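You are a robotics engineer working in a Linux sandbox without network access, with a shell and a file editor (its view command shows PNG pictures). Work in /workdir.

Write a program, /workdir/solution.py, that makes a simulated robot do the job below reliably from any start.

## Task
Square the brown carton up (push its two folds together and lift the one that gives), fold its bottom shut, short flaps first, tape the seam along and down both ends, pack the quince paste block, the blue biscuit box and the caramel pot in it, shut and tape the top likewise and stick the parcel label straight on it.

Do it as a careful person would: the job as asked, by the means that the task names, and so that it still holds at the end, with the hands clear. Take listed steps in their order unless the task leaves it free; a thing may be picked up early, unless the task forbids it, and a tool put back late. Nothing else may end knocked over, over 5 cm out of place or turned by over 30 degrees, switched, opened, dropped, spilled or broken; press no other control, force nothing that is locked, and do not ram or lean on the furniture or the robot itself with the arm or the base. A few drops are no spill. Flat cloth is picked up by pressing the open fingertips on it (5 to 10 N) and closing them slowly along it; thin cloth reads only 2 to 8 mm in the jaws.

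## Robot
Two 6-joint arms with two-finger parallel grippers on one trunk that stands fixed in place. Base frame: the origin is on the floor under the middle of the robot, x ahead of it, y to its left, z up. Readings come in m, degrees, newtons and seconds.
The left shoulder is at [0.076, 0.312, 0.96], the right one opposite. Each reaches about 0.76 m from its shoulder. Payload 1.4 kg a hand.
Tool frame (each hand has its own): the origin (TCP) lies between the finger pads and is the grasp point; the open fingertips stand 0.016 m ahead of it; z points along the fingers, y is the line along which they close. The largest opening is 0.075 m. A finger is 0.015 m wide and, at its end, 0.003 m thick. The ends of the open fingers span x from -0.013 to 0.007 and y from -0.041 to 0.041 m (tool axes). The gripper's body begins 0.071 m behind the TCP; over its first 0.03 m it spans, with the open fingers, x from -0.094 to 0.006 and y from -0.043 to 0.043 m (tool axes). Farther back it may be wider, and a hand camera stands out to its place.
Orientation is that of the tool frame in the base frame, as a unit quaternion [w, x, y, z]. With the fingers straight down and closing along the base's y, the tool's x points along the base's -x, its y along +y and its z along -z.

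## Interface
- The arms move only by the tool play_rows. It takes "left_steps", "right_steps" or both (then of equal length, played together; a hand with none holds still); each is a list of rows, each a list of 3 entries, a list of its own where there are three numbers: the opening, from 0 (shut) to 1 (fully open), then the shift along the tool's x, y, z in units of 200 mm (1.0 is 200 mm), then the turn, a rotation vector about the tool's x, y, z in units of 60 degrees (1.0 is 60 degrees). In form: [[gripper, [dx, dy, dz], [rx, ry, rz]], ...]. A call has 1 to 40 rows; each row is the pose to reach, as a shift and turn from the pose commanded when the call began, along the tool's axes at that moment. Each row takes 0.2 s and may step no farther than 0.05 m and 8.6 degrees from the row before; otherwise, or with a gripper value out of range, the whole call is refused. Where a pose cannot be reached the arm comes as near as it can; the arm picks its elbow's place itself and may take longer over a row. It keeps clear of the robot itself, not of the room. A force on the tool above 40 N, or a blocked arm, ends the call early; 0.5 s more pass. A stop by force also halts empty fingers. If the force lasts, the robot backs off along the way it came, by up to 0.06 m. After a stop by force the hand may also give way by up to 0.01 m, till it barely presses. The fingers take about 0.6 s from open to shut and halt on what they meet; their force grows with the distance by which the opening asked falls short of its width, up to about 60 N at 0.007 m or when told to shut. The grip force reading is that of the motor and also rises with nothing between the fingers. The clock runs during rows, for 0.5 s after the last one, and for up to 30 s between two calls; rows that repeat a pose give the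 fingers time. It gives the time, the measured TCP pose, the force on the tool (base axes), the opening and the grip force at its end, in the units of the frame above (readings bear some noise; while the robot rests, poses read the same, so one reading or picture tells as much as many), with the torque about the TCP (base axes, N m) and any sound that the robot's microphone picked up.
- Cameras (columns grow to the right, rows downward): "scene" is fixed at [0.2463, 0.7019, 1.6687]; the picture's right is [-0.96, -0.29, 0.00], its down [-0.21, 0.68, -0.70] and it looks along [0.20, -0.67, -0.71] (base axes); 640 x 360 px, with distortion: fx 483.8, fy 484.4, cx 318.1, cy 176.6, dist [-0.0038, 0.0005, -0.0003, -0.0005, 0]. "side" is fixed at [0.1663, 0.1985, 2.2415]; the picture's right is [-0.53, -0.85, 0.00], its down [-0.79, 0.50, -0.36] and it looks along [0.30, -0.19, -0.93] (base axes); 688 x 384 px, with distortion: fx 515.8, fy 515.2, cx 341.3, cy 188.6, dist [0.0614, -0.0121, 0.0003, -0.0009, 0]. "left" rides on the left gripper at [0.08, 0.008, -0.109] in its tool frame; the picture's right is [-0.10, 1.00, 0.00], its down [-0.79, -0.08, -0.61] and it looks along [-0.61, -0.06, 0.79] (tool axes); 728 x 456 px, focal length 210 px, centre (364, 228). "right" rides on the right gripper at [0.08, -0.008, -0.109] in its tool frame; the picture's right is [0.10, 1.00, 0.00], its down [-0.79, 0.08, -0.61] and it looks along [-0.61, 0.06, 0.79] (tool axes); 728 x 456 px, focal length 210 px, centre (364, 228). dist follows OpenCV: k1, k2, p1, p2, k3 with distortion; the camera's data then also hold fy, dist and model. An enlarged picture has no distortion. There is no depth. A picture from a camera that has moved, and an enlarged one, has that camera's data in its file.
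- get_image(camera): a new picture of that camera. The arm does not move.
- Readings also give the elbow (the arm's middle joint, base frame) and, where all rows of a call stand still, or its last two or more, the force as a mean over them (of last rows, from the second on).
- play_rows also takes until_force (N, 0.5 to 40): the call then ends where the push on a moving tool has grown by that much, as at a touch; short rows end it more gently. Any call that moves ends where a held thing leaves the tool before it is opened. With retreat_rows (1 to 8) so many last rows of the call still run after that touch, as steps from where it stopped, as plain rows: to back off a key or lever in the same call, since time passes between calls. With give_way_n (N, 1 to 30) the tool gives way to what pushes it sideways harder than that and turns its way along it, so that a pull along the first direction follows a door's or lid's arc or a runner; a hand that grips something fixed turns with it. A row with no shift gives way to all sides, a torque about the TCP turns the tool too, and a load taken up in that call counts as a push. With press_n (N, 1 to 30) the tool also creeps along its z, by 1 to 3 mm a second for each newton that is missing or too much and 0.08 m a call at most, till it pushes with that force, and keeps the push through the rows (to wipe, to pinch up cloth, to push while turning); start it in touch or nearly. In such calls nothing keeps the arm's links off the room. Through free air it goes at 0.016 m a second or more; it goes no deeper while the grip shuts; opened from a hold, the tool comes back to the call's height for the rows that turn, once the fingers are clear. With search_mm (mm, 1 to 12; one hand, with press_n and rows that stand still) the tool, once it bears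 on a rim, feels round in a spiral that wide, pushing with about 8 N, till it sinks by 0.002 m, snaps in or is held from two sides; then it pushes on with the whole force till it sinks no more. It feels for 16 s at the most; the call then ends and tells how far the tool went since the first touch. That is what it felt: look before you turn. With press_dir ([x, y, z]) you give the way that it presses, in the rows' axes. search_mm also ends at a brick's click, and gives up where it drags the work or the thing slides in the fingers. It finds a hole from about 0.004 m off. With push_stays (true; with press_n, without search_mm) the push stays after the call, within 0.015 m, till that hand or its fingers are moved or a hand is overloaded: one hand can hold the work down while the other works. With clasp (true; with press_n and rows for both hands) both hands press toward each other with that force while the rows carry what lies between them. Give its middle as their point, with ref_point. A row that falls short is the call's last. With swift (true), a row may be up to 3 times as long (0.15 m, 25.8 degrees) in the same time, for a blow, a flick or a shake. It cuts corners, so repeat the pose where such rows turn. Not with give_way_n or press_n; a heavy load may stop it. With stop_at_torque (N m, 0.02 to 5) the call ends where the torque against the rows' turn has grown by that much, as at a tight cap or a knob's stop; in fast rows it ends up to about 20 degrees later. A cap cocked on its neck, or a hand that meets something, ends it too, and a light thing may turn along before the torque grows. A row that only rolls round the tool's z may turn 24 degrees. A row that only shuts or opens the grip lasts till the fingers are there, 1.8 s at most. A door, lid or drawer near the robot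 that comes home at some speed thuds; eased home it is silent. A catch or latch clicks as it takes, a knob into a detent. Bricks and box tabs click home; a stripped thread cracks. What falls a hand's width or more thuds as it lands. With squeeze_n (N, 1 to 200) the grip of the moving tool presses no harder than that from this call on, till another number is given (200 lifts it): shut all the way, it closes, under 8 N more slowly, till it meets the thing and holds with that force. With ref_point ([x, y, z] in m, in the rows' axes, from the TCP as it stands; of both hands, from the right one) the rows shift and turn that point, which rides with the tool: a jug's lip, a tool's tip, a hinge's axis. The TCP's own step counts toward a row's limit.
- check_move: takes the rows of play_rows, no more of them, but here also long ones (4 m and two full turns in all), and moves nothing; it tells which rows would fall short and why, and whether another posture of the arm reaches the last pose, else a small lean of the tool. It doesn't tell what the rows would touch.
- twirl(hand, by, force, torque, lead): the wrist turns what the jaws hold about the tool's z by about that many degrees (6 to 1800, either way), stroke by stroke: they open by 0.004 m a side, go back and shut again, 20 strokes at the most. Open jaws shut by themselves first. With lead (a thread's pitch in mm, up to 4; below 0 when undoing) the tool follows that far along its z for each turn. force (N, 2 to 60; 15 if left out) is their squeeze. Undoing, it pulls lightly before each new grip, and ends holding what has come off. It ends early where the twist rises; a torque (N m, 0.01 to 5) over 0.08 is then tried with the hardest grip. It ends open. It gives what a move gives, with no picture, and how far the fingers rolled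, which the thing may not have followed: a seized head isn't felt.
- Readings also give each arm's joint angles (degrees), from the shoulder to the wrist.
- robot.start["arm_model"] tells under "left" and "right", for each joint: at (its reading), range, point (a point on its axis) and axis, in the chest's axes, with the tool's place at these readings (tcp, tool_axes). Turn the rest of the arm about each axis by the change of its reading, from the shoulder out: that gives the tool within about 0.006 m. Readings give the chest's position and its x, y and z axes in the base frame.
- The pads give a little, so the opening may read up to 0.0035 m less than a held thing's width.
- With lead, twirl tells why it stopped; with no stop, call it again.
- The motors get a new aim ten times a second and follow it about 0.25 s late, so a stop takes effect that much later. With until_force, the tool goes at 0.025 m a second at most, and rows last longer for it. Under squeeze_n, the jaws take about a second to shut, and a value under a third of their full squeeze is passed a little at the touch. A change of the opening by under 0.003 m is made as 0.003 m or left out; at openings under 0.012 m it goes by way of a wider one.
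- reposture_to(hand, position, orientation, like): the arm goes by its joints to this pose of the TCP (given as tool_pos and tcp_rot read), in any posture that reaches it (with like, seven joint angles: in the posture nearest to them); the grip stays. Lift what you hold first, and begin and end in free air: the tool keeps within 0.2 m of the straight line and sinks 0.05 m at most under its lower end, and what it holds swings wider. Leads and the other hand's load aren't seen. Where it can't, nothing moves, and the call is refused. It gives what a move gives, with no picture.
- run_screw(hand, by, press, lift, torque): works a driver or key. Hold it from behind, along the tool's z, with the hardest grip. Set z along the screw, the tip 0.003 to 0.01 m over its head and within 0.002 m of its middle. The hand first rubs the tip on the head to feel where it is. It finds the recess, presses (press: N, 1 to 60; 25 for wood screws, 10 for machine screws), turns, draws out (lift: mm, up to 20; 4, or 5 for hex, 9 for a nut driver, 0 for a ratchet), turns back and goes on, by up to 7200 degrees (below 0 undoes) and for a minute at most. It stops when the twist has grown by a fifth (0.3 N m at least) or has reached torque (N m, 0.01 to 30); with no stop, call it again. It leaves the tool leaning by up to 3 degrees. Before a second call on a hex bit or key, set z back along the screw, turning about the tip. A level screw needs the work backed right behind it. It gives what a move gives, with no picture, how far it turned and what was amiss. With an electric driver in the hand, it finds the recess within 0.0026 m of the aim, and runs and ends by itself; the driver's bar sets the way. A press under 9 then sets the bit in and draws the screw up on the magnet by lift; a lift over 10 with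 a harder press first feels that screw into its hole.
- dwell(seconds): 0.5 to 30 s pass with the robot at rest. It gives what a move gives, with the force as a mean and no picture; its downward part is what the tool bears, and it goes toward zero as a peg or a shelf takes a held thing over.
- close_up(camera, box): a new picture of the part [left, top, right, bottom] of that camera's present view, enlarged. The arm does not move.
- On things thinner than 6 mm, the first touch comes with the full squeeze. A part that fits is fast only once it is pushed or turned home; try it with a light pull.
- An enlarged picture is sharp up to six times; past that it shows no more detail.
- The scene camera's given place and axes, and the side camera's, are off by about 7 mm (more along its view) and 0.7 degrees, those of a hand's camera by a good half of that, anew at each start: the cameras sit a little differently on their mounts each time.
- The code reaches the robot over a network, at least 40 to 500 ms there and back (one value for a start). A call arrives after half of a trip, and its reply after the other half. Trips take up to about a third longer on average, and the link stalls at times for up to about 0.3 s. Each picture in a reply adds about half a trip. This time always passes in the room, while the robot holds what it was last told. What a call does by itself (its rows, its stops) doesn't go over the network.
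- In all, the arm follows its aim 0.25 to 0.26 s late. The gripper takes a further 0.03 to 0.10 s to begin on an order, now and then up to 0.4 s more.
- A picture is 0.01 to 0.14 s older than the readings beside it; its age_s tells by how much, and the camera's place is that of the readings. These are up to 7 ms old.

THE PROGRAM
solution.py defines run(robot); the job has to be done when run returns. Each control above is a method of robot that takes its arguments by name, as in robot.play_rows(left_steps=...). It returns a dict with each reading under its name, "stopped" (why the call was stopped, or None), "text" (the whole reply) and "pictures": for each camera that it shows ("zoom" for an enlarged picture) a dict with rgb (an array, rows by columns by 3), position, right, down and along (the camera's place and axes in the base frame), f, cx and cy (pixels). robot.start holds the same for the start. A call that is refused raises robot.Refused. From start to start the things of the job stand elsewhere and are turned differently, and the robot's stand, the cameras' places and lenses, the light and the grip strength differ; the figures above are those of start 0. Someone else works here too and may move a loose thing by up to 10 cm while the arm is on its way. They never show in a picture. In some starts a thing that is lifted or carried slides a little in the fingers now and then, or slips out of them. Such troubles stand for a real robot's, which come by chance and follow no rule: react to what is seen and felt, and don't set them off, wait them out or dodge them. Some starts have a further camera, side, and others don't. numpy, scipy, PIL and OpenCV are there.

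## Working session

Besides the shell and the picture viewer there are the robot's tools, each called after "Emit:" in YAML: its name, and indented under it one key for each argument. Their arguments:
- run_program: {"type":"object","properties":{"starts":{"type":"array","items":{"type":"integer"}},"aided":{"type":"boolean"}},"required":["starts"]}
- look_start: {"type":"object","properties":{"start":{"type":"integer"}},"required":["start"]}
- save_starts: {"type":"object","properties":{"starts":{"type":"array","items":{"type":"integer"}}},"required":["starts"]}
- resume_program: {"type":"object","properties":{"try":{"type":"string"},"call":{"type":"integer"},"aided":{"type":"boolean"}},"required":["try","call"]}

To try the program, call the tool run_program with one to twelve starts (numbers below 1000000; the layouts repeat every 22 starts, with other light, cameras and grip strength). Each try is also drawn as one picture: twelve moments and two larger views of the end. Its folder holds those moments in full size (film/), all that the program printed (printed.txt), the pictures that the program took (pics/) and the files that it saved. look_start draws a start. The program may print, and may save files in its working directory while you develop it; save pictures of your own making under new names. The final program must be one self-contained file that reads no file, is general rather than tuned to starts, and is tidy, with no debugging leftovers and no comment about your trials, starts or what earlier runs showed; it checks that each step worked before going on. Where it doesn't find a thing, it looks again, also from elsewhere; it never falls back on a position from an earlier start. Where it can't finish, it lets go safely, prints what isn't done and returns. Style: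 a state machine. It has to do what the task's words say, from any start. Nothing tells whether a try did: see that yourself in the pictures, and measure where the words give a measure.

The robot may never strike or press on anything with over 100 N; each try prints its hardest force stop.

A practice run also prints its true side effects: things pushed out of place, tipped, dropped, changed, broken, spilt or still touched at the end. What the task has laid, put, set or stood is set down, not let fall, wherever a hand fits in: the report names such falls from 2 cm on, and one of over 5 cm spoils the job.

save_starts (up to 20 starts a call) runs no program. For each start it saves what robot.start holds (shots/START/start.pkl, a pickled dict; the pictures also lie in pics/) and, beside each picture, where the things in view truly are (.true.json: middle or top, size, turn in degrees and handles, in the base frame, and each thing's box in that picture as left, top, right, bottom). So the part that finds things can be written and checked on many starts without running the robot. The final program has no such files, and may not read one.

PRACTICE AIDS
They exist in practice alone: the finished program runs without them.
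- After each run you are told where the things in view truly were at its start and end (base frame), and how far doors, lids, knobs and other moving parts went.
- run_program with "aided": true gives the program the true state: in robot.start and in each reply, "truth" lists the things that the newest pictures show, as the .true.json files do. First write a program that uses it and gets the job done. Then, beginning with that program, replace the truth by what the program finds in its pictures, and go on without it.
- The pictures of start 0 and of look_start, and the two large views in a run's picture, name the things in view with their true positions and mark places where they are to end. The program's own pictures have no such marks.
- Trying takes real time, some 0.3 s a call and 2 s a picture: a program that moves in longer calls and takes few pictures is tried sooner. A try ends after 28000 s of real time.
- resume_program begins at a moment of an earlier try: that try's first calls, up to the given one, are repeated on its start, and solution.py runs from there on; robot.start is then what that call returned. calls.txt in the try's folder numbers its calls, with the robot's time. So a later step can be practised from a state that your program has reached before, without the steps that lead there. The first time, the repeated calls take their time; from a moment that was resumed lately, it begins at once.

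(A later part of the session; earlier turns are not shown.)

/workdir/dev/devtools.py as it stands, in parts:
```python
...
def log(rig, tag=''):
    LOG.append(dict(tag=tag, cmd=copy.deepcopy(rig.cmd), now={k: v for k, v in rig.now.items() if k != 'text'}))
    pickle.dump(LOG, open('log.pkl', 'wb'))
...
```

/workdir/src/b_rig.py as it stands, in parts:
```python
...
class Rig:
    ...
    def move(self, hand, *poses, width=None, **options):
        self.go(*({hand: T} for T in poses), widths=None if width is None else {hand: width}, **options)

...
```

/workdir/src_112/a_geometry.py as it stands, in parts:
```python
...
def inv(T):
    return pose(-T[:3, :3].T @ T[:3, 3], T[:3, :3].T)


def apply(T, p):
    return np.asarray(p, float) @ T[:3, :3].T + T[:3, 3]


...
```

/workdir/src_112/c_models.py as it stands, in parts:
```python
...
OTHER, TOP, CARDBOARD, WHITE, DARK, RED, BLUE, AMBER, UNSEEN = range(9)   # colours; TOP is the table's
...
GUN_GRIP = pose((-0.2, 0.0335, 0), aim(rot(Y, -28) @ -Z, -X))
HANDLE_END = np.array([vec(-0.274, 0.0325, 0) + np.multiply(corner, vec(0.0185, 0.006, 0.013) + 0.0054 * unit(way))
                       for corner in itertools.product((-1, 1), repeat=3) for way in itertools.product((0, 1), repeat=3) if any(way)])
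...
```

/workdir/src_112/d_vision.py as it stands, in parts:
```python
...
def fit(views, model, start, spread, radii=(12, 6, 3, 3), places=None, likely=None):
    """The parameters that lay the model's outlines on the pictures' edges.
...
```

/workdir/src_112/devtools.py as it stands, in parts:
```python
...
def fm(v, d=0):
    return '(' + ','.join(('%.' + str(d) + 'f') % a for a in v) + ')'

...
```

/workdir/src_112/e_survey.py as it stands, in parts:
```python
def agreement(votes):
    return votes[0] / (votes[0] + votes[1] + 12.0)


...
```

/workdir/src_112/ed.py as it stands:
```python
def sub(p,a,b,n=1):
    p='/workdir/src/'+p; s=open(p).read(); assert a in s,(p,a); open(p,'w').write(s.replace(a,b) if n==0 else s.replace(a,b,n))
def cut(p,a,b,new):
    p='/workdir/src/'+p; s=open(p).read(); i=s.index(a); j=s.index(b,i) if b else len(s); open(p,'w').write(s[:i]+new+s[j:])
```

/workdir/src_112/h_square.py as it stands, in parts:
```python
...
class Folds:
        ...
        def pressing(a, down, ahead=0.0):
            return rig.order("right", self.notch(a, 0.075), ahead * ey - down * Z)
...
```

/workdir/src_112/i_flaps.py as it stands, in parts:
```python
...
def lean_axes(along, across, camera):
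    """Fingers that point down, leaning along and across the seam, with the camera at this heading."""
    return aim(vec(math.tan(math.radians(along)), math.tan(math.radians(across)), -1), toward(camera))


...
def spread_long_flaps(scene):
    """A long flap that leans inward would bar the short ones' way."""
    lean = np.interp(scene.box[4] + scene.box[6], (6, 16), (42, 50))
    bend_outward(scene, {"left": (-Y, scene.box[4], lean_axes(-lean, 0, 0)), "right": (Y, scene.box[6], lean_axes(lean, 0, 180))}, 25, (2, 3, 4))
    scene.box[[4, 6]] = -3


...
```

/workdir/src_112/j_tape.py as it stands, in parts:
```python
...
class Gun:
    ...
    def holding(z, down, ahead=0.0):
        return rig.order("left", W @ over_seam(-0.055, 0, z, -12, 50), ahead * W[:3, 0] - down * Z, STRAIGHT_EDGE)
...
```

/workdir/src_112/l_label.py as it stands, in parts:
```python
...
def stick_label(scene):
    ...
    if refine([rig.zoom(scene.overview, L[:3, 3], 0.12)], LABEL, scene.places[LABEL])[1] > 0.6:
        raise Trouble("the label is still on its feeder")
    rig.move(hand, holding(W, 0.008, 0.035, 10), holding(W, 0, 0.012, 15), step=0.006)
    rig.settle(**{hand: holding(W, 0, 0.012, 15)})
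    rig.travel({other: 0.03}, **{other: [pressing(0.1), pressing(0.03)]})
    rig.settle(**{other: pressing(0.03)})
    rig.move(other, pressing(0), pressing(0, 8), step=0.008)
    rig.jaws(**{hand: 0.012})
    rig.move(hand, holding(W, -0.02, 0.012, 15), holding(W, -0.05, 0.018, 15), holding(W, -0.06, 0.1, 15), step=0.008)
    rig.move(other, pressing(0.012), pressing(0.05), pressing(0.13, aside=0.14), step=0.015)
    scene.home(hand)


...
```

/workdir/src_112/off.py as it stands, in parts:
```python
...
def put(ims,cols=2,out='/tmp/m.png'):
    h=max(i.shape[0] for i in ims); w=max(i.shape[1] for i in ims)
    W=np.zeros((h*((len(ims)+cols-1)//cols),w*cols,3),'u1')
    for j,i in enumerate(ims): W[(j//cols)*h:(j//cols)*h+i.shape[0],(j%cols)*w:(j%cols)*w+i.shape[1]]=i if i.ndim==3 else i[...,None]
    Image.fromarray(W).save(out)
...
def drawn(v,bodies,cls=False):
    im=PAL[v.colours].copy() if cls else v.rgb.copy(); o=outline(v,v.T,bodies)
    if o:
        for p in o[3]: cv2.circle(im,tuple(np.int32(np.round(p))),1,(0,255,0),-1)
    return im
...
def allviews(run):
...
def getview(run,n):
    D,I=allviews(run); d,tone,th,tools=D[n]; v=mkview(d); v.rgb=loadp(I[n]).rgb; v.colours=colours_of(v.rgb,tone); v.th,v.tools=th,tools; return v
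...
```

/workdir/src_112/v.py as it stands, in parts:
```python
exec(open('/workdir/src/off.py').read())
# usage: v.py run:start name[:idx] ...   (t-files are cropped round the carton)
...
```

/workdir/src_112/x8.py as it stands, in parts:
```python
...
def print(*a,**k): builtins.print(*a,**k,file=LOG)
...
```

```bash
cd /workdir/src; cat e_survey.py | head -30; python3 - <<'E'
import re,glob,collections
import numpy as np
rows=[]
for f in sorted(glob.glob('/workdir/runs/1[01]*_start*/log.txt')):
    prev=None
    for m in re.finditer(r'MARK tape| slid \(([^)]*)\) (\d+) (\S+) a(\S+) \[\[([^\]]*)\]\]',open(f).read()):
        if m.group(0)=='MARK tape': prev=None; k=0; continue
        s=[float(x) for x in m.group(1).split(',')]; v=[float(x) for x in m.group(5).split()]
        rows.append((f.split('/')[3],k,s,int(m.group(2)),float(m.group(3)),m.group(4),v,prev)); prev=(s,float(m.group(3))); k+=1
print(len(rows))
print(np.histogram([r[6][0]/(sum(r[6])+1e-9) for r in rows],np.arange(0,1.05,.1))[0])
for r in rows:
    a=r[6][0]/(sum(r[6])+1e-9)
    if a<0.8 or r[7] and (abs(r[4]-r[7][1])>8 or abs(r[2][0]-r[7][0][0])>8): print(*r)
E
```

```text
def agreement(votes):
    return votes[0] / (votes[0] + votes[1] + 12.0)


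def refine(views, name, guess, radii=(12, 6, 3, 3)):
    """A thing's place near a guess, and how well the pictures agree with it."""
    kind = KINDS[name]
    x, votes = fit(views, lambda x: kind.at(on_table(x)), guess, (0.02, 0.02, 15 if kind.period > 10 else 1e-3), radii)
    return x, agreement(votes.sum(0))


def find(views, name, taken, known=None):
    """A thing's place as (x, y, yaw), or None, and how well the pictures agree; a known place is tried first."""
    if known is not None:
        place, share = refine(views, name, known)
        if share > 0.55:
            return place, share
    tries = [refine(views, name, guess) for guess in candidates(views, KINDS[name], 4)]
    tries = [(place, share) for place, share in tries if share > 0.6 and all(norm(place[:2] - other[:2]) > 0.035 for other in taken)]
    return max(tries, key=lambda found: found[1], default=(None, 0))


# ================================================================ calibration
# The joints stand some degrees off their readings. Things of known size, seen from several
# postures, fit all pictures only with the right offsets, which gives these and the cameras' true places.

POSTURES = np.array([(-3, -12, 104, 57, 81, -15), (29, -7, 110, 59, 90, -56), (40, -12, 134, 26, 128, 45), (14, 38, 63, 64, 89, -20),
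                     (9, 27, 62, 55, 72, 35), (-13, 40, 48, 70, 55, -35), (-30, -2, 110, 60, 52, 20), (-3, -8, 89, 51, 68, -75),
                     (7, -28, 102, 61, 80, -5), (25, 5, 80, 62, 105, 70)], float)
225
[  0   0   1   0   0   2   2   2 177  41]
100_start48 0 [12.4, 0.9, 25.1] 2 -23.9 10 [44.0, 15.0] None
100_start48 1 [9.9, 0.5, 25.3] 2 -24.1 10 [43.0, 16.0] ([12.4, 0.9, 25.1], -23.9)
100_start48 2 [8.8, 0.3, 14.5] 0 -13.8 6 [17.0, 52.0] ([9.9, 0.5, 25.3], -24.1)
100_start51 0 [4.6, -0.9, 23.8] 0 -22.6 10 [52.0, 31.0] None
100_start51 1 [4.7, -0.6, 23.2] 0 -22.0 9 [54.0, 34.0] ([4.6, -0.9, 23.8], -22.6)
100_start51 2 [4.0, -1.4, 22.5] 0 -21.4 9 [48.0, 40.0] ([4.7, -0.6, 23.2], -22.0)
100_start51 1 [-6.4, -1.0, 8.5] 9 -8.9 4 [70.0, 9.0] ([-7.9, -0.6, 1.1], 3.8)
112_start49 2 [12.6, 1.1, -4.6] 9 -22.6 4 [46.0, 31.0] ([-2.0, -0.2, -3.3], -2.1)
112_start97 1 [0.4, -0.3, 12.6] 9 -13.3 5 [81.0, 5.0] ([-0.1, 0.0, 7.1], -3.3)
```

```bash
cd /workdir/src; cat > /tmp/c.py <<'E'
exec(open('/workdir/src/off.py').read())
run='112:49'
D,I=allviews(run)
ns=[n for n in sorted(D) if 512<n<545 and D[n][0]['camera']=='right']
print(ns)
ims=[]
for n in ns[-4:]:
    view=getview(run,n); T=view.tools['right']@inv(GUN_GRIP)
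    for radii in ((50, 30, 15, 8, 4, 3),(15,8,4,3)):
        slid, votes = fit([view], lambda x: [([apply(T, HANDLE_END + x)], (RED,), (OTHER, TOP, WHITE, CARDBOARD, BLUE))], np.zeros(3), (0.015, 0.003, 0.015), radii)
        print(n,fm(1000*slid,1),votes)
    ims+=[drawn(view,[apply(T,HANDLE_END+slid)]),drawn(view,[apply(T,HANDLE_END+slid)],True)]
put(ims)
E
python3 /tmp/c.py
```

```text
[514, 517, 524, 526, 531, 535, 538]
526 (-0.3,6.9,0.2) [[ 7. 23.]]
526 (-0.3,6.8,-0.7) [[35. 42.]]
531 (7.1,1.5,-46.0) [[46. 10.]]
531 (-2.6,3.6,3.3) [[34. 39.]]
535 (-1.3,-0.2,-4.1) [[72.  8.]]
535 (-1.4,-0.1,-4.1) [[73.  8.]]
538 (-2.0,-0.2,-3.3) [[75.  3.]]
538 (-2.0,-0.2,-3.3) [[75.  3.]]
```

```bash
cd /workdir/src; sed -i 's/512<n<545/537<n<552/' /tmp/c.py; python3 /tmp/c.py
```

```text
[538, 547]
538 (-2.0,-0.2,-3.3) [[75.  3.]]
538 (-2.0,-0.2,-3.3) [[75.  3.]]
547 (12.6,1.1,-4.6) [[46. 31.]]
547 (-4.4,0.9,-4.5) [[76.  9.]]
```

View /tmp/m.png

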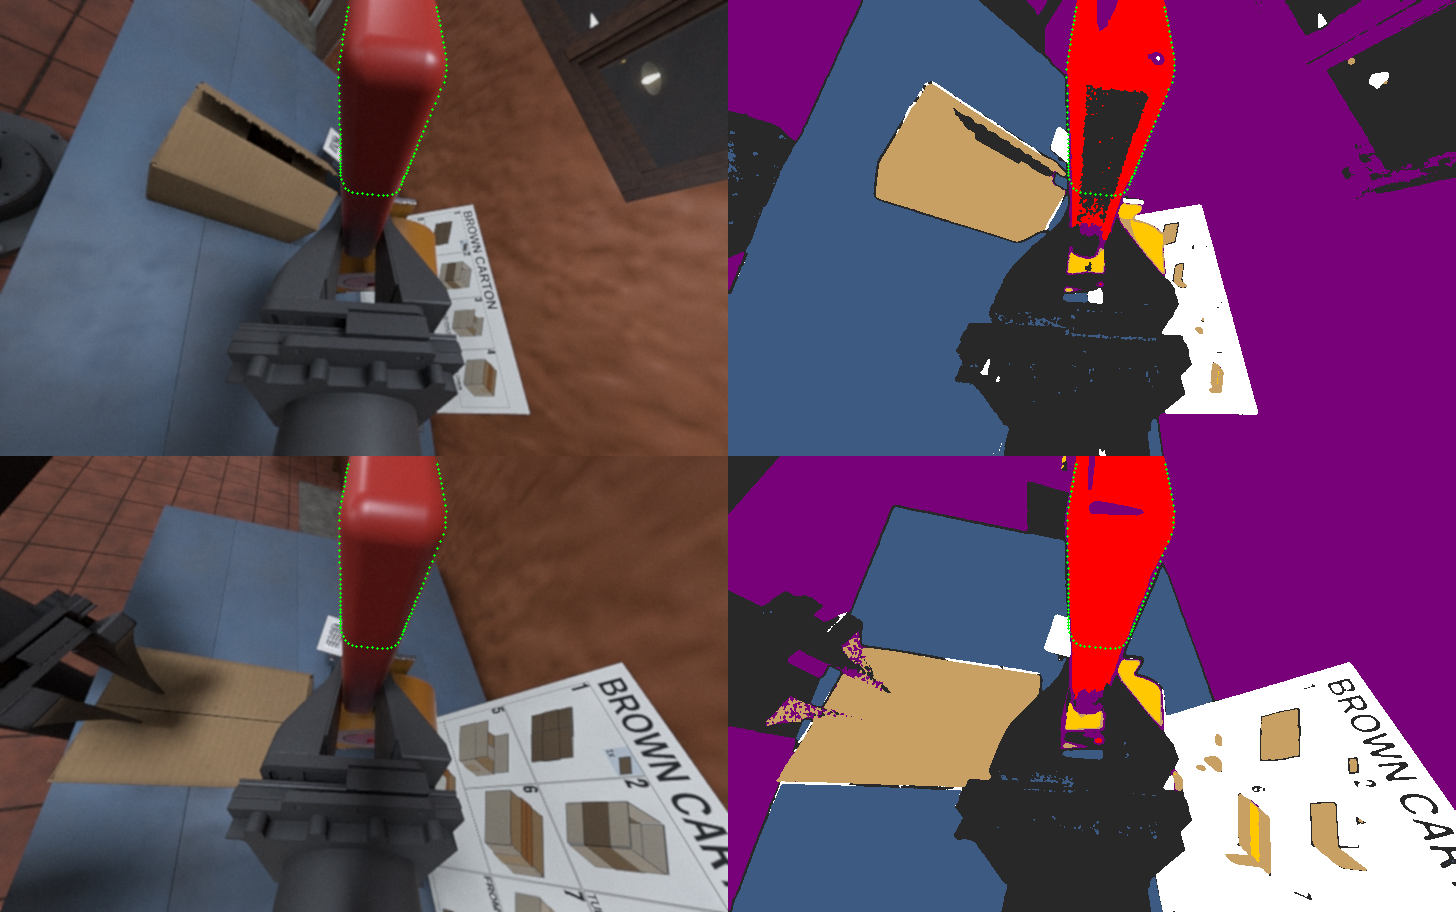

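```bash
cd /workdir/src; PYTHONPATH=. python3 - <<'E'
from ed import *
sub('j_tape.py','''        slid, votes = fit([view], lambda x: [([apply(T, HANDLE_END + x)], (RED,), (OTHER, TOP, WHITE, CARDBOARD, BLUE))],
                          np.zeros(3), (0.015, 0.003, 0.015), (50, 30, 15, 8, 4, 3))
''','''        fits = [fit([view], lambda x: [([apply(T, HANDLE_END + x)], (RED,), (OTHER, TOP, WHITE, CARDBOARD, BLUE))],
                    np.zeros(3), (0.015, 0.003, 0.015), (*wide, 15, 8, 4, 3)) for wide in ((), (50, 30))]
        slid, votes = max(fits, key=lambda found: agreement(found[1][0]))
''')
sub('i_flaps.py','''    """A long flap that leans inward would bar the short ones' way."""
''','''    """A long flap that leans inward would bar the short ones' way. The hands lean apart to keep clear of each other."""
''')
sub('i_flaps.py','''lean_axes(-lean, 0, 0)), "right": (Y, scene.box[6], lean_axes(lean, 0, 180))}''','''lean_axes(-lean, 2, 0)), "right": (Y, scene.box[6], lean_axes(lean, -10, 180))}''')
sub('l_label.py','''holding(W, -0.05, 0.018, 15), holding(W, -0.06, 0.1, 15), step=0.008)
    rig.move(other, pressing(0.012), pressing(0.05), pressing(0.13, aside=0.14), step=0.015)
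''','''holding(W, -0.05, 0.018, 15), step=0.008)
    rig.move(other, pressing(0.012), pressing(0.05), pressing(0.13, aside=0.14), step=0.015)
    rig.move(hand, holding(W, -0.06, 0.1, 15), step=0.015)
''')
E
cat h_square.py k_pack.py
```

```text
# ================================================================ squaring the carton up


def drag_flat(scene):
    """Slides the flat carton to the opening spot under the fingertips of both hands."""
    rig, start, goal = scene.rig, scene.tube, opening_spot(scene)
    corner = vec(goal[0], min(start[1] + 0.02, goal[1]), *goal[2:])

    def hands(x, up=0.0, force=None):
        tips = {h: apply(on_table(x), (0, y, 0.01 + up)) for h, y in (("left", 0.135), ("right", -0.1))}
        return {h: rig.order(h, at_point(p, aim(toward(heading(p - arm_base(h)), 62), -Z)), force) for h, p in tips.items()}
    rig.travel({h: 0 for h in HANDS}, **hands(start, 0.08))
    scene.confirm_carton(HANDS)
    way = [hands(a + s * (b - a), 0, min(4, 100 * s * norm((b - a)[:2])) * toward(heading(b - a)) - 7 * Z)
           for a, b in ((start, corner), (corner, goal)) for s in np.linspace(0, 1, 4)]
    rig.go(hands(start), *way, hands(goal), hands(goal, 0.08), step=0.015)
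    scene.tube = goal


class Folds:
    """The lying carton between the hands: the left one stems its left fold, the right one works the right fold."""

    def __init__(self, scene):
        F = on_table(scene.tube)
        self.scene, self.rig, self.ex, self.ey = scene, scene.rig, F[:3, 0], F[:3, 1]
        self.rest = 2 if scene.tube[3] < 2.8 else scene.tube[3] + 0.5
        self.hinge = apply(F, (0, -0.035, CARD))
        self.left = at_point(apply(F, (0, 0.178, 0)), self.leaning(-36), vec(0, 0.003, 0.016))

    def leaning(self, degrees):
        return aim(sind(degrees) * self.ey - cosd(degrees) * Z, -self.ex)

    def corner(self, a):
        return self.hinge + SHORT * (sind(a) * Z - cosd(a) * self.ey)

    def on_top(self, width):
        """From the corner to the upper fingertip, which lies on the top wall while the lower one is behind the corner."""
        return min(0.037, 1.24 * width) * self.ey + CARD * Z

    def notch(self, a, width):
        return at_point(self.corner(a) + self.on_top(width), self.leaning(np.interp(a, (95, 135), (36, 8))), vec(0, width / 2, 0.016))

    def between(self, right, ahead, down):
        return {"left": self.rig.order("left", self.left, -ahead * self.ey - 4 * Z), "right": self.rig.order("right", right, ahead * self.ey - down * Z)}

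    def pushing(self, a, width, ahead, down):
        return {**self.between(self.notch(a, width), ahead, down), "width": {"right": width}}

    def held_fold(self):
        return apply(self.rig.tool("left"), (0, 0.003, 0.016)) - 0.003 * self.ey

    def follow(self):
        self.hinge = self.hinge + self.ey * ((self.held_fold() - self.hinge) @ self.ey - LONG)

    def reached(self, width):
        """The corner's angle, from the length of the diagonal between the hands."""
        span = apply(self.rig.tool("right"), (0, width / 2, 0.016)) - self.on_top(width) - self.held_fold()
        return math.degrees(math.acos(np.clip(((span @ self.ey) ** 2 + span[2] ** 2 - LONG ** 2 - SHORT ** 2) / (2 * LONG * SHORT), -1, 1)))

    def touch_down(self, right, width):
        """Sets the hands down beside the folds; returns the right one's pose at the height that it has felt."""
        rig = self.rig

        def beside(up):
            return {"left": shifted(self.left, 0.02 * self.ey + up * Z), "right": shifted(right, -0.02 * self.ey + up * Z)}
        rig.travel({"left": 0, "right": width}, **{h: [rig.eased(h, beside(up)[h]) for up in (0.05 + 0.1 * sind(self.rest), 0.05)] for h in HANDS})
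        self.scene.confirm_carton(HANDS)
        rig.go(*map(beside, np.linspace(0.01, -0.008, 7)), step=0.012)
        self.left, right = (shifted(T, (rig.tool(h) - T)[2, 3] * Z) for h, T in zip(HANDS, (self.left, right)))
        return right

    def lift(self):
        """Pushes the folds of the flat carton together and lifts the right one, which gives."""
        rig, fold = self.rig, self.corner(self.rest)
        narrow = (fold[2] + 0.001 - TABLE) / sind(36) - 0.006   # one finger slides on the table, the other meets the fold
        right = self.touch_down(at_point(fold + 0.002 * self.ey, self.leaning(36), vec(0, narrow / 2 + 0.003, 0.016)), narrow)

        def lifting(push, up, down=-0.5):
            return self.between(shifted(right, up * Z + (SHORT - math.sqrt(SHORT ** 2 - up ** 2)) * self.ey), push, down)

        def apart():
            return norm(apply(rig.tool("right"), TIP) - self.held_fold())
        rig.go(lifting(2, 0, 3), lifting(7, 0, 3), step=0.006)
        self.left, right = (shifted(T, apply(rig.tool(h), TIP) - apply(T, TIP)) for h, T in zip(HANDS, (self.left, right)))
        flat = apart()
        print('   flat %.1f' % (1000 * flat))
        for push in (15, 20, 25):
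            rig.go(lifting(9, 0.001), lifting(push, 0.006), lifting(push, 0.014), step=0.005)
            rig.go(lifting(push, 0.026), lifting(push - 3, 0.04), step=0.004)
            print('   gave %.1f' % (1000 * (flat - apart())))
            if flat - apart() > 0.0025:
                break
        if not 0.0025 < flat - apart() < 0.035:
            rig.go(lifting(4, 0), lifting(0, 0), step=0.008)
            raise Trouble("the folds don't give")
        rig.go(lifting(9, 0.06), lifting(7, 0.08), self.pushing(48, narrow, 6, 1.5), step=0.006)
        print('   lifted %.0f' % self.reached(narrow))
        if not 25 < self.reached(narrow) < 56:
            raise Trouble("the tube doesn't open between the hands")

    def take_up(self):
        """Takes a tube that is partly open between the hands and slides it back to the opening spot."""
        width, back = np.interp(self.rest, (54, 82), (0.028, 0.041)), (opening_spot(self.scene) - self.scene.tube)[1] * self.ey
        push = np.interp(self.rest, (10, 48, 82), (10, 6, 3))
        self.touch_down(shifted(self.notch(self.rest, width), 0.008 * Z), width)
        self.rig.go(self.pushing(self.rest, width, push, 0), step=0.006)
        self.left, self.hinge = shifted(self.left, back), self.hinge + back
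        self.scene.tube[:2] += back[:2]
        self.rig.go(self.pushing(max(self.rest, 48), width, min(push, 6), 1.5), step=0.006)

    def pass_square(self):
        self.follow()
        stages = ((54, 0.028, 6, 3), (70, 0.035, 5, 3.5), (82, 0.041, 4.5, 5))
        self.rig.go(*[self.pushing(*stage) for stage in stages if stage[0] > self.rest - 6], step=0.008)
        print('   85: %.0f' % self.reached(0.041))
        self.left = turned(self.left, self.ex, -9, apply(self.left, TIP))
        for ahead in (5, 6.5, 8, 10):
            self.rig.go(self.pushing(101, 0.05, ahead, 1.2 * ahead), step=0.008, widths={"right": 0.05})
            print('   101: %.0f' % self.reached(0.05))
            if self.reached(0.05) > 96:
                return self.follow()
        raise Trouble("the tube doesn't go past square")

    def lean_over(self):
        """The left hand makes room and the right one presses the tube over for a while."""
        rig, ey = self.rig, self.ey

        def pressing(a, down, ahead=0.0):
            return rig.order("right", self.notch(a, 0.075), ahead * ey - down * Z)
        rig.go(self.pushing(101, 0.05, 3, 15), step=0.01)
        rig.move("left", *[shifted(rig.tool("left"), aside * ey + up * Z) for aside, up in ((0.02, 0.015), (0.06, 0.06), (0.08, 0.16))])
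        rig.move("right", *[pressing(a, np.interp(a, (95, 110, 140), (15, 11, 6)), np.interp(a, (95, 110), (3, 0))) for a in np.linspace(105, 138, 6)],
                 step=0.01, width=0.075)
        rig.wait(20)
        rig.move("right", *[pressing(a, 3) for a in np.linspace(130, 92, 6)], shifted(pressing(92, 0), 0.06 * Z), step=0.01)


def lies_flat(scene):
    return scene.tube[3] < 8


def square_up(scene):
    """Opens the carton and leans it so far past square that it springs back to square."""
    folds = Folds(scene)
    if lies_flat(scene):
        folds.lift()
    else:
        folds.take_up()
    folds.pass_square()
    folds.lean_over()
    scene.tube = vec(*scene.tube[:3], 90)


def stand_up(scene):
    """Takes the tube by its upper bottom flap and stands it bottom up on the packing spot."""
    rig, square = scene.rig, scene.tube[3]
    C = on_table(scene.tube) @ FLAT_TO_TUBE
    hinge = flap_frame("back", "bottom", 0, square)[0]
    E = pose((*packing_spot(scene)[:2], TABLE + FLAP + HIGH / 2), rot(Y, 90)) @ pose((0, -hinge[1] / 2, 0))
    corners = np.concatenate(panels(np.eye(4), square, {}))

    def hand(s, clear, approach):
        F = pose(blend(C, E, s)[:3, 3], rot(Z, -s * s * scene.tube[2]) @ C[:3, :3] @ rot(Y, 90 * s))
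        F = shifted(F, (TABLE + clear - apply(F, corners)[:, 2].min()) * Z)
        G = pose(hinge - 0.037 * X - 0.015 * Y, aim(toward(approach), cross(toward(approach), Z)))
        return F @ turned(G, Y, max(18 - 90 * s, sind(90 * s) - 8 * cosd(90 * s)), hinge)
    approach = max(range(33, 43, 3), key=lambda a: rig.comfort("right", hand(0, -0.012, a) @ pose(-0.07 * Z), *[hand(s, 0.02, a) for s in (0, 0.3, 0.6, 1)]))
    P = hand(0, 0, approach)
    A = shifted(P, -0.012 * Z)
    before = rig.eased("right", A @ pose(-0.08 * Z))
    rig.travel({"right": 0.045}, right=[shifted(before, 0.12 * Z), before])
    scene.confirm_carton(["right"])
    rig.move("right", A, step=0.015)
    rig.settle(right=A)
    rig.jaws(15, right=0)
    if rig.opening("right") < 0.001:
        raise Trouble("the flap is not in the jaws")
    rig.move("right", P, *[hand(s, 0.025, approach) for s in np.linspace(0.1, 1, 10)], step=0.02, turn=6, carrying=True)
    rig.move("right", hand(1, 0.005, approach), hand(1, -0.003, approach), step=0.008)
    scene.tube, scene.box = None, vec(*packing_spot(scene), square, *UPRIGHT)
    rig.jaws(right=0.03)
    rig.move("right", rig.eased("right", rig.cmd["right"] @ pose(-0.085 * Z)))


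# ================================================================ turning the carton over and packing it

PACKING = {POT: (-0.066, 0.0), BISCUITS: (0.032, 0.0), QUINCE: (0.032, 0.042)}   # in this order: place along the seam, height above the floor
TURNING_DEPTH, TURNING_WIDTH = 0.066, 0.045                                       # below the rim; between a hand's fingertips


def sideways(hand, tip, inward, camera, tilt):
    """The pose whose fingers point inward and down by the tilt, as far as the wrist can swing."""
    T = at_point(tip, aim(inward, camera))
    for _ in range(3):
        ahead = unit((apply(T, WRIST_IN_TOOL) - arm_base(hand)) * (1, 1, 0))
        share = max(inward @ ahead, 0.12)
        z = math.sqrt(1 - share ** 2) * side_of(hand) * cross(ahead, Z) + share * ahead - max(math.tan(math.radians(tilt)), 0.3 * share) * Z
        T = at_point(tip, aim(z, camera), vec(-0.003, 0, 0.016))
    return T


def clasping(rig, width):
    """What gives both hands' commands for the long walls on either side of a frame F in the carton."""
    def clasp(F, roll, tilt, push=7.0, gap=0.0):
        stage = {}
        for h in HANDS:
            out = side_of(h) * F[:3, 1]
            T = sideways(h, F[:3, 3] + (SHORT / 2 + CARD + gap) * out, -out, F[:3, :3] @ rot(Y, roll) @ X, tilt)
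            stage[h] = rig.order(h, shifted(T, abs(T[:3, 1] @ out) * width / 2 * out), push * (0.07 * Z - out))
        return stage
    return clasp


def cramped(rig, stage):
    """Whether the right wrist would come too near to the robot's body."""
    wrist = chain("right", rig.motors("right", stage["right"]))[0][3] + rig.shift["right"] * X
    return clearance(pose(wrist), vec((0, 0, 0, 0.041)), [ROBOT_BODY]) < 0


def turning_hold(scene):
    """How far beyond its middle the carton has to be clasped for turning, lest the right wrist be cramped."""
    clasp = clasping(scene.rig, TURNING_WIDTH)
    return next((along for along in (0, 0.007, 0.014, 0.021)
                 if not cramped(scene.rig, clasp(scene.rim() @ pose((along, 0, -TURNING_DEPTH)), 0, 7, 0, 0.022))), 0.028)


def turn_over(scene):
    """Clasps the carton by its long walls, rolls it over in the air and sets it on its taped bottom."""
    rig, clasp, along, x = scene.rig, clasping(scene.rig, TURNING_WIDTH), turning_hold(scene), packing_spot(scene)[0] + 0.01
    first, high = scene.rim() @ pose((along, 0, -TURNING_DEPTH)), pose((0.43, 0, TABLE + 0.185))
    last = pose((x - along, -0.07, TABLE + TURNING_DEPTH + CARD))
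    arrive(scene, {h: TURNING_WIDTH for h in HANDS}, **clasp(first, 0, 7, 0, 0.022))
    rig.go(clasp(first, 0, 7, 0), clasp(first, 0, 7), step=0.008)
    rig.go(*[clasp(shifted(blend(first, high, s), 0.015 * sind(180 * s) * Z), 0, 7 - 7 * s) for s in np.linspace(0.1, 1, 10)], step=0.015)
    rig.go(*[clasp(high, roll, 0) for roll in range(10, 181, 10)], turn=6)
    rig.go(*[clasp(blend(high, shifted(last, 0.02 * Z), s), 180, 20 * s) for s in np.linspace(0.2, 1, 5)], step=0.015)
    rig.go(clasp(shifted(last, -0.003 * Z), 180, 20), step=0.006)
    rig.go(clasp(last, 180, 20, 0), clasp(last, 180, 20, 0, 0.025), step=0.008)
    rig.go(clasp(shifted(last, 0.17 * Z), 180, 30, 0, 0.04))
    scene.box, scene.legs = vec(x, -0.07, 0, scene.box[3], *UPRIGHT), False


def shove(scene, spot):
    """Slides the folded carton toward a spot between both hands: along its seam, where it may slip, or else across it."""
    rig, W, here, clasp = scene.rig, scene.rim(), scene.box[:3], clasping(scene.rig, 0.075)
    turn = wrap(spot[2] - here[2], 180)
    ways = np.column_stack([toward(here[2]), toward(here[2] + 90 + turn / 2)])
    along, across = np.linalg.solve(ways[:2], (spot - here)[:2])
    lengthwise = abs(along) > min(0.05, max(abs(across), abs(turn) / 300))
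    change = ways[:, 0] * along if lengthwise else ways[:, 1] * across + turn * Z
    holds = [pose((x, 0, -0.06 if scene.legs else -0.022)) for x in (0, 0.015, 0.03)]
    hold = next((F for F in holds if not cramped(rig, clasp(W @ F, 90, 50, 0, 0.02))), holds[-1])
    way = [rim_frame(here + s * change, scene.legs) @ hold for s in np.linspace(0, 1, 9)]
    push = 14 if lengthwise and not scene.legs else 6
    arrive(scene, {h: 0.075 for h in HANDS}, **clasp(way[0], 90, 50, 0, 0.02))
    rig.go(clasp(way[0], 90, 50, 0), *[clasp(F, 90, 50, push) for F in way], clasp(way[-1], 90, 50, 0), clasp(way[-1], 90, 50, 0, 0.02), step=0.01)
    rig.go(clasp(shifted(way[-1], 0.13 * Z), 90, 50, 0, 0.03))
    scene.box[:3] += change


def shift_open_carton(scene, spot):
    """Slides the open carton to a spot by the middle of a long flap."""
    rig = scene.rig
    carry_by_flap(scene, spot, pose((0.01, 0.072, 0.052), lean_axes(30, 0, 180)))
    rig.jaws(right=0.03)
    rig.move("right", rig.eased("right", rig.cmd["right"] @ pose(-0.075 * Z)))


def take_again(scene, name, G):
    """Takes hold of a thing that has fallen into the carton, if the hand has room there; returns its frame or None."""
    rig, W, view = scene.rig, scene.rim(), scene.rig.look("left")
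    walls = [block(W, middle, size) for s in (-1, 1) for middle, size in (((0, s * (SHORT / 2 + 0.01), -0.015), (LONG, 0.02, HIGH + FLAP)),
                                                                          ((s * (LONG / 2 + 0.01), 0, -HIGH / 2), (0.02, SHORT, HIGH)))]
    play = (vec(LONG, SHORT) - KINDS[name].size[:2]) / 2 + 0.004
    frames = [W @ placed(0, 0, 2 * CARD - HIGH + level, yaw) for level in {0, PACKING[name][1]} for yaw in ([0] if name == POT else range(-48, 49, 4))]
    shifts = (np.arange(-play[0], play[0], 0.003), np.arange(-play[1], play[1], 0.0025), (0,))
    shift, plain, S = max(((*best_shift(view, [KINDS[name].face], F, shifts, 0), F) for F in frames), key=lambda found: found[1])
    S = S @ pose(shift)
    way = [shifted(S @ G, up * Z) for up in (0.1, 0.05, 0.03, 0)]
    print('   inside', fm(1000 * (inv(W) @ S)[:3, 3]), '%.0f %.2f' % (heading((inv(W) @ S)[:3, 0]), plain), true_slide(rig, name, S))
    if plain < 0.62 or rig.room("left", S @ G) < 1 or min(clearance(T, OPEN_HAND, walls) for T in way) < -0.004:
        return None
    rig.move("left", *[rig.eased("left", T) for T in way[:3]], step=0.015)
    rig.settle(left=way[2])
    rig.move("left", shifted(rig.cmd["left"], -0.03 * Z), step=0.01)
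    rig.jaws(GOODS_SQUEEZE, left=0)
    return S


def pack(scene, name):
    """Sets a thing down at its place in the carton; it comes from the table, or from where it has fallen in."""
    rig, (along, level), G = scene.rig, PACKING[name], goods_grip(name, PACKING_TILT[name])
    E = scene.rim() @ pose((along, 0, 2 * CARD - HIGH + level))

    def above(height):
        """The hand's pose with the thing so high over its place; higher up it keeps nearer to the middle."""
        return rig.eased("left", E @ pose((-along * np.interp(height + level, (0.02, 0.12), (0, 0.45)), 0, height)) @ G)
    over = above(0.19 - level)
    if name in scene.places:
        S, _ = take_goods(scene, name, lambda place: next(iter(grasps(rig, name, place, [PACKING_TILT[name]], surroundings(scene, name))), None))
        rig.travel(carrying=True, left=[*[rig.eased("left", shifted(S @ G, up * Z)) for up in (0.04, 0.12, 0.2)], over])
        scene.confirm_carton(["left"])
        G = present_grip(rig, name, G)
        rig.move("left", above(0.17 - level), above(0.125 - level), above(0.075 - level), above(0.018), step=0.015, carrying=True)
    else:
        rig.travel({"left": 0.075}, left=[rig.eased("left", shifted(over, 0.06 * Z)), over])
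        S = take_again(scene, name, G)
        if S is None:
            return print(f"The {name} stays as it has fallen into the carton.")
        rig.move("left", rig.eased("left", shifted(S @ G, (E[2, 3] - S[2, 3] + 0.04) * Z)), above(0.04), above(0.018), step=0.015, carrying=True)
    rig.settle(left=above(0.018))
    rig.move("left", shifted(rig.cmd["left"], -0.021 * Z), step=0.008)
    print('   down', fm(1000 * (inv(E) @ rig.tool("left") @ inv(G))[:3, 3]))
    if rig.opening("left") < KINDS[name].size[1] / 2:
        raise Trouble(f"the {name} has slipped out")
    if (inv(E) @ rig.tool("left") @ inv(G))[2, 3] > 0.016:
        raise Trouble(f"the {name} doesn't go down into the carton")
    scene.put_back["left"] = None
    scene.places.pop(name, None)
    rig.jaws(left=0.072)
    rig.move("left", above(0.05), above(0.125 - level), over, step=0.02)
```

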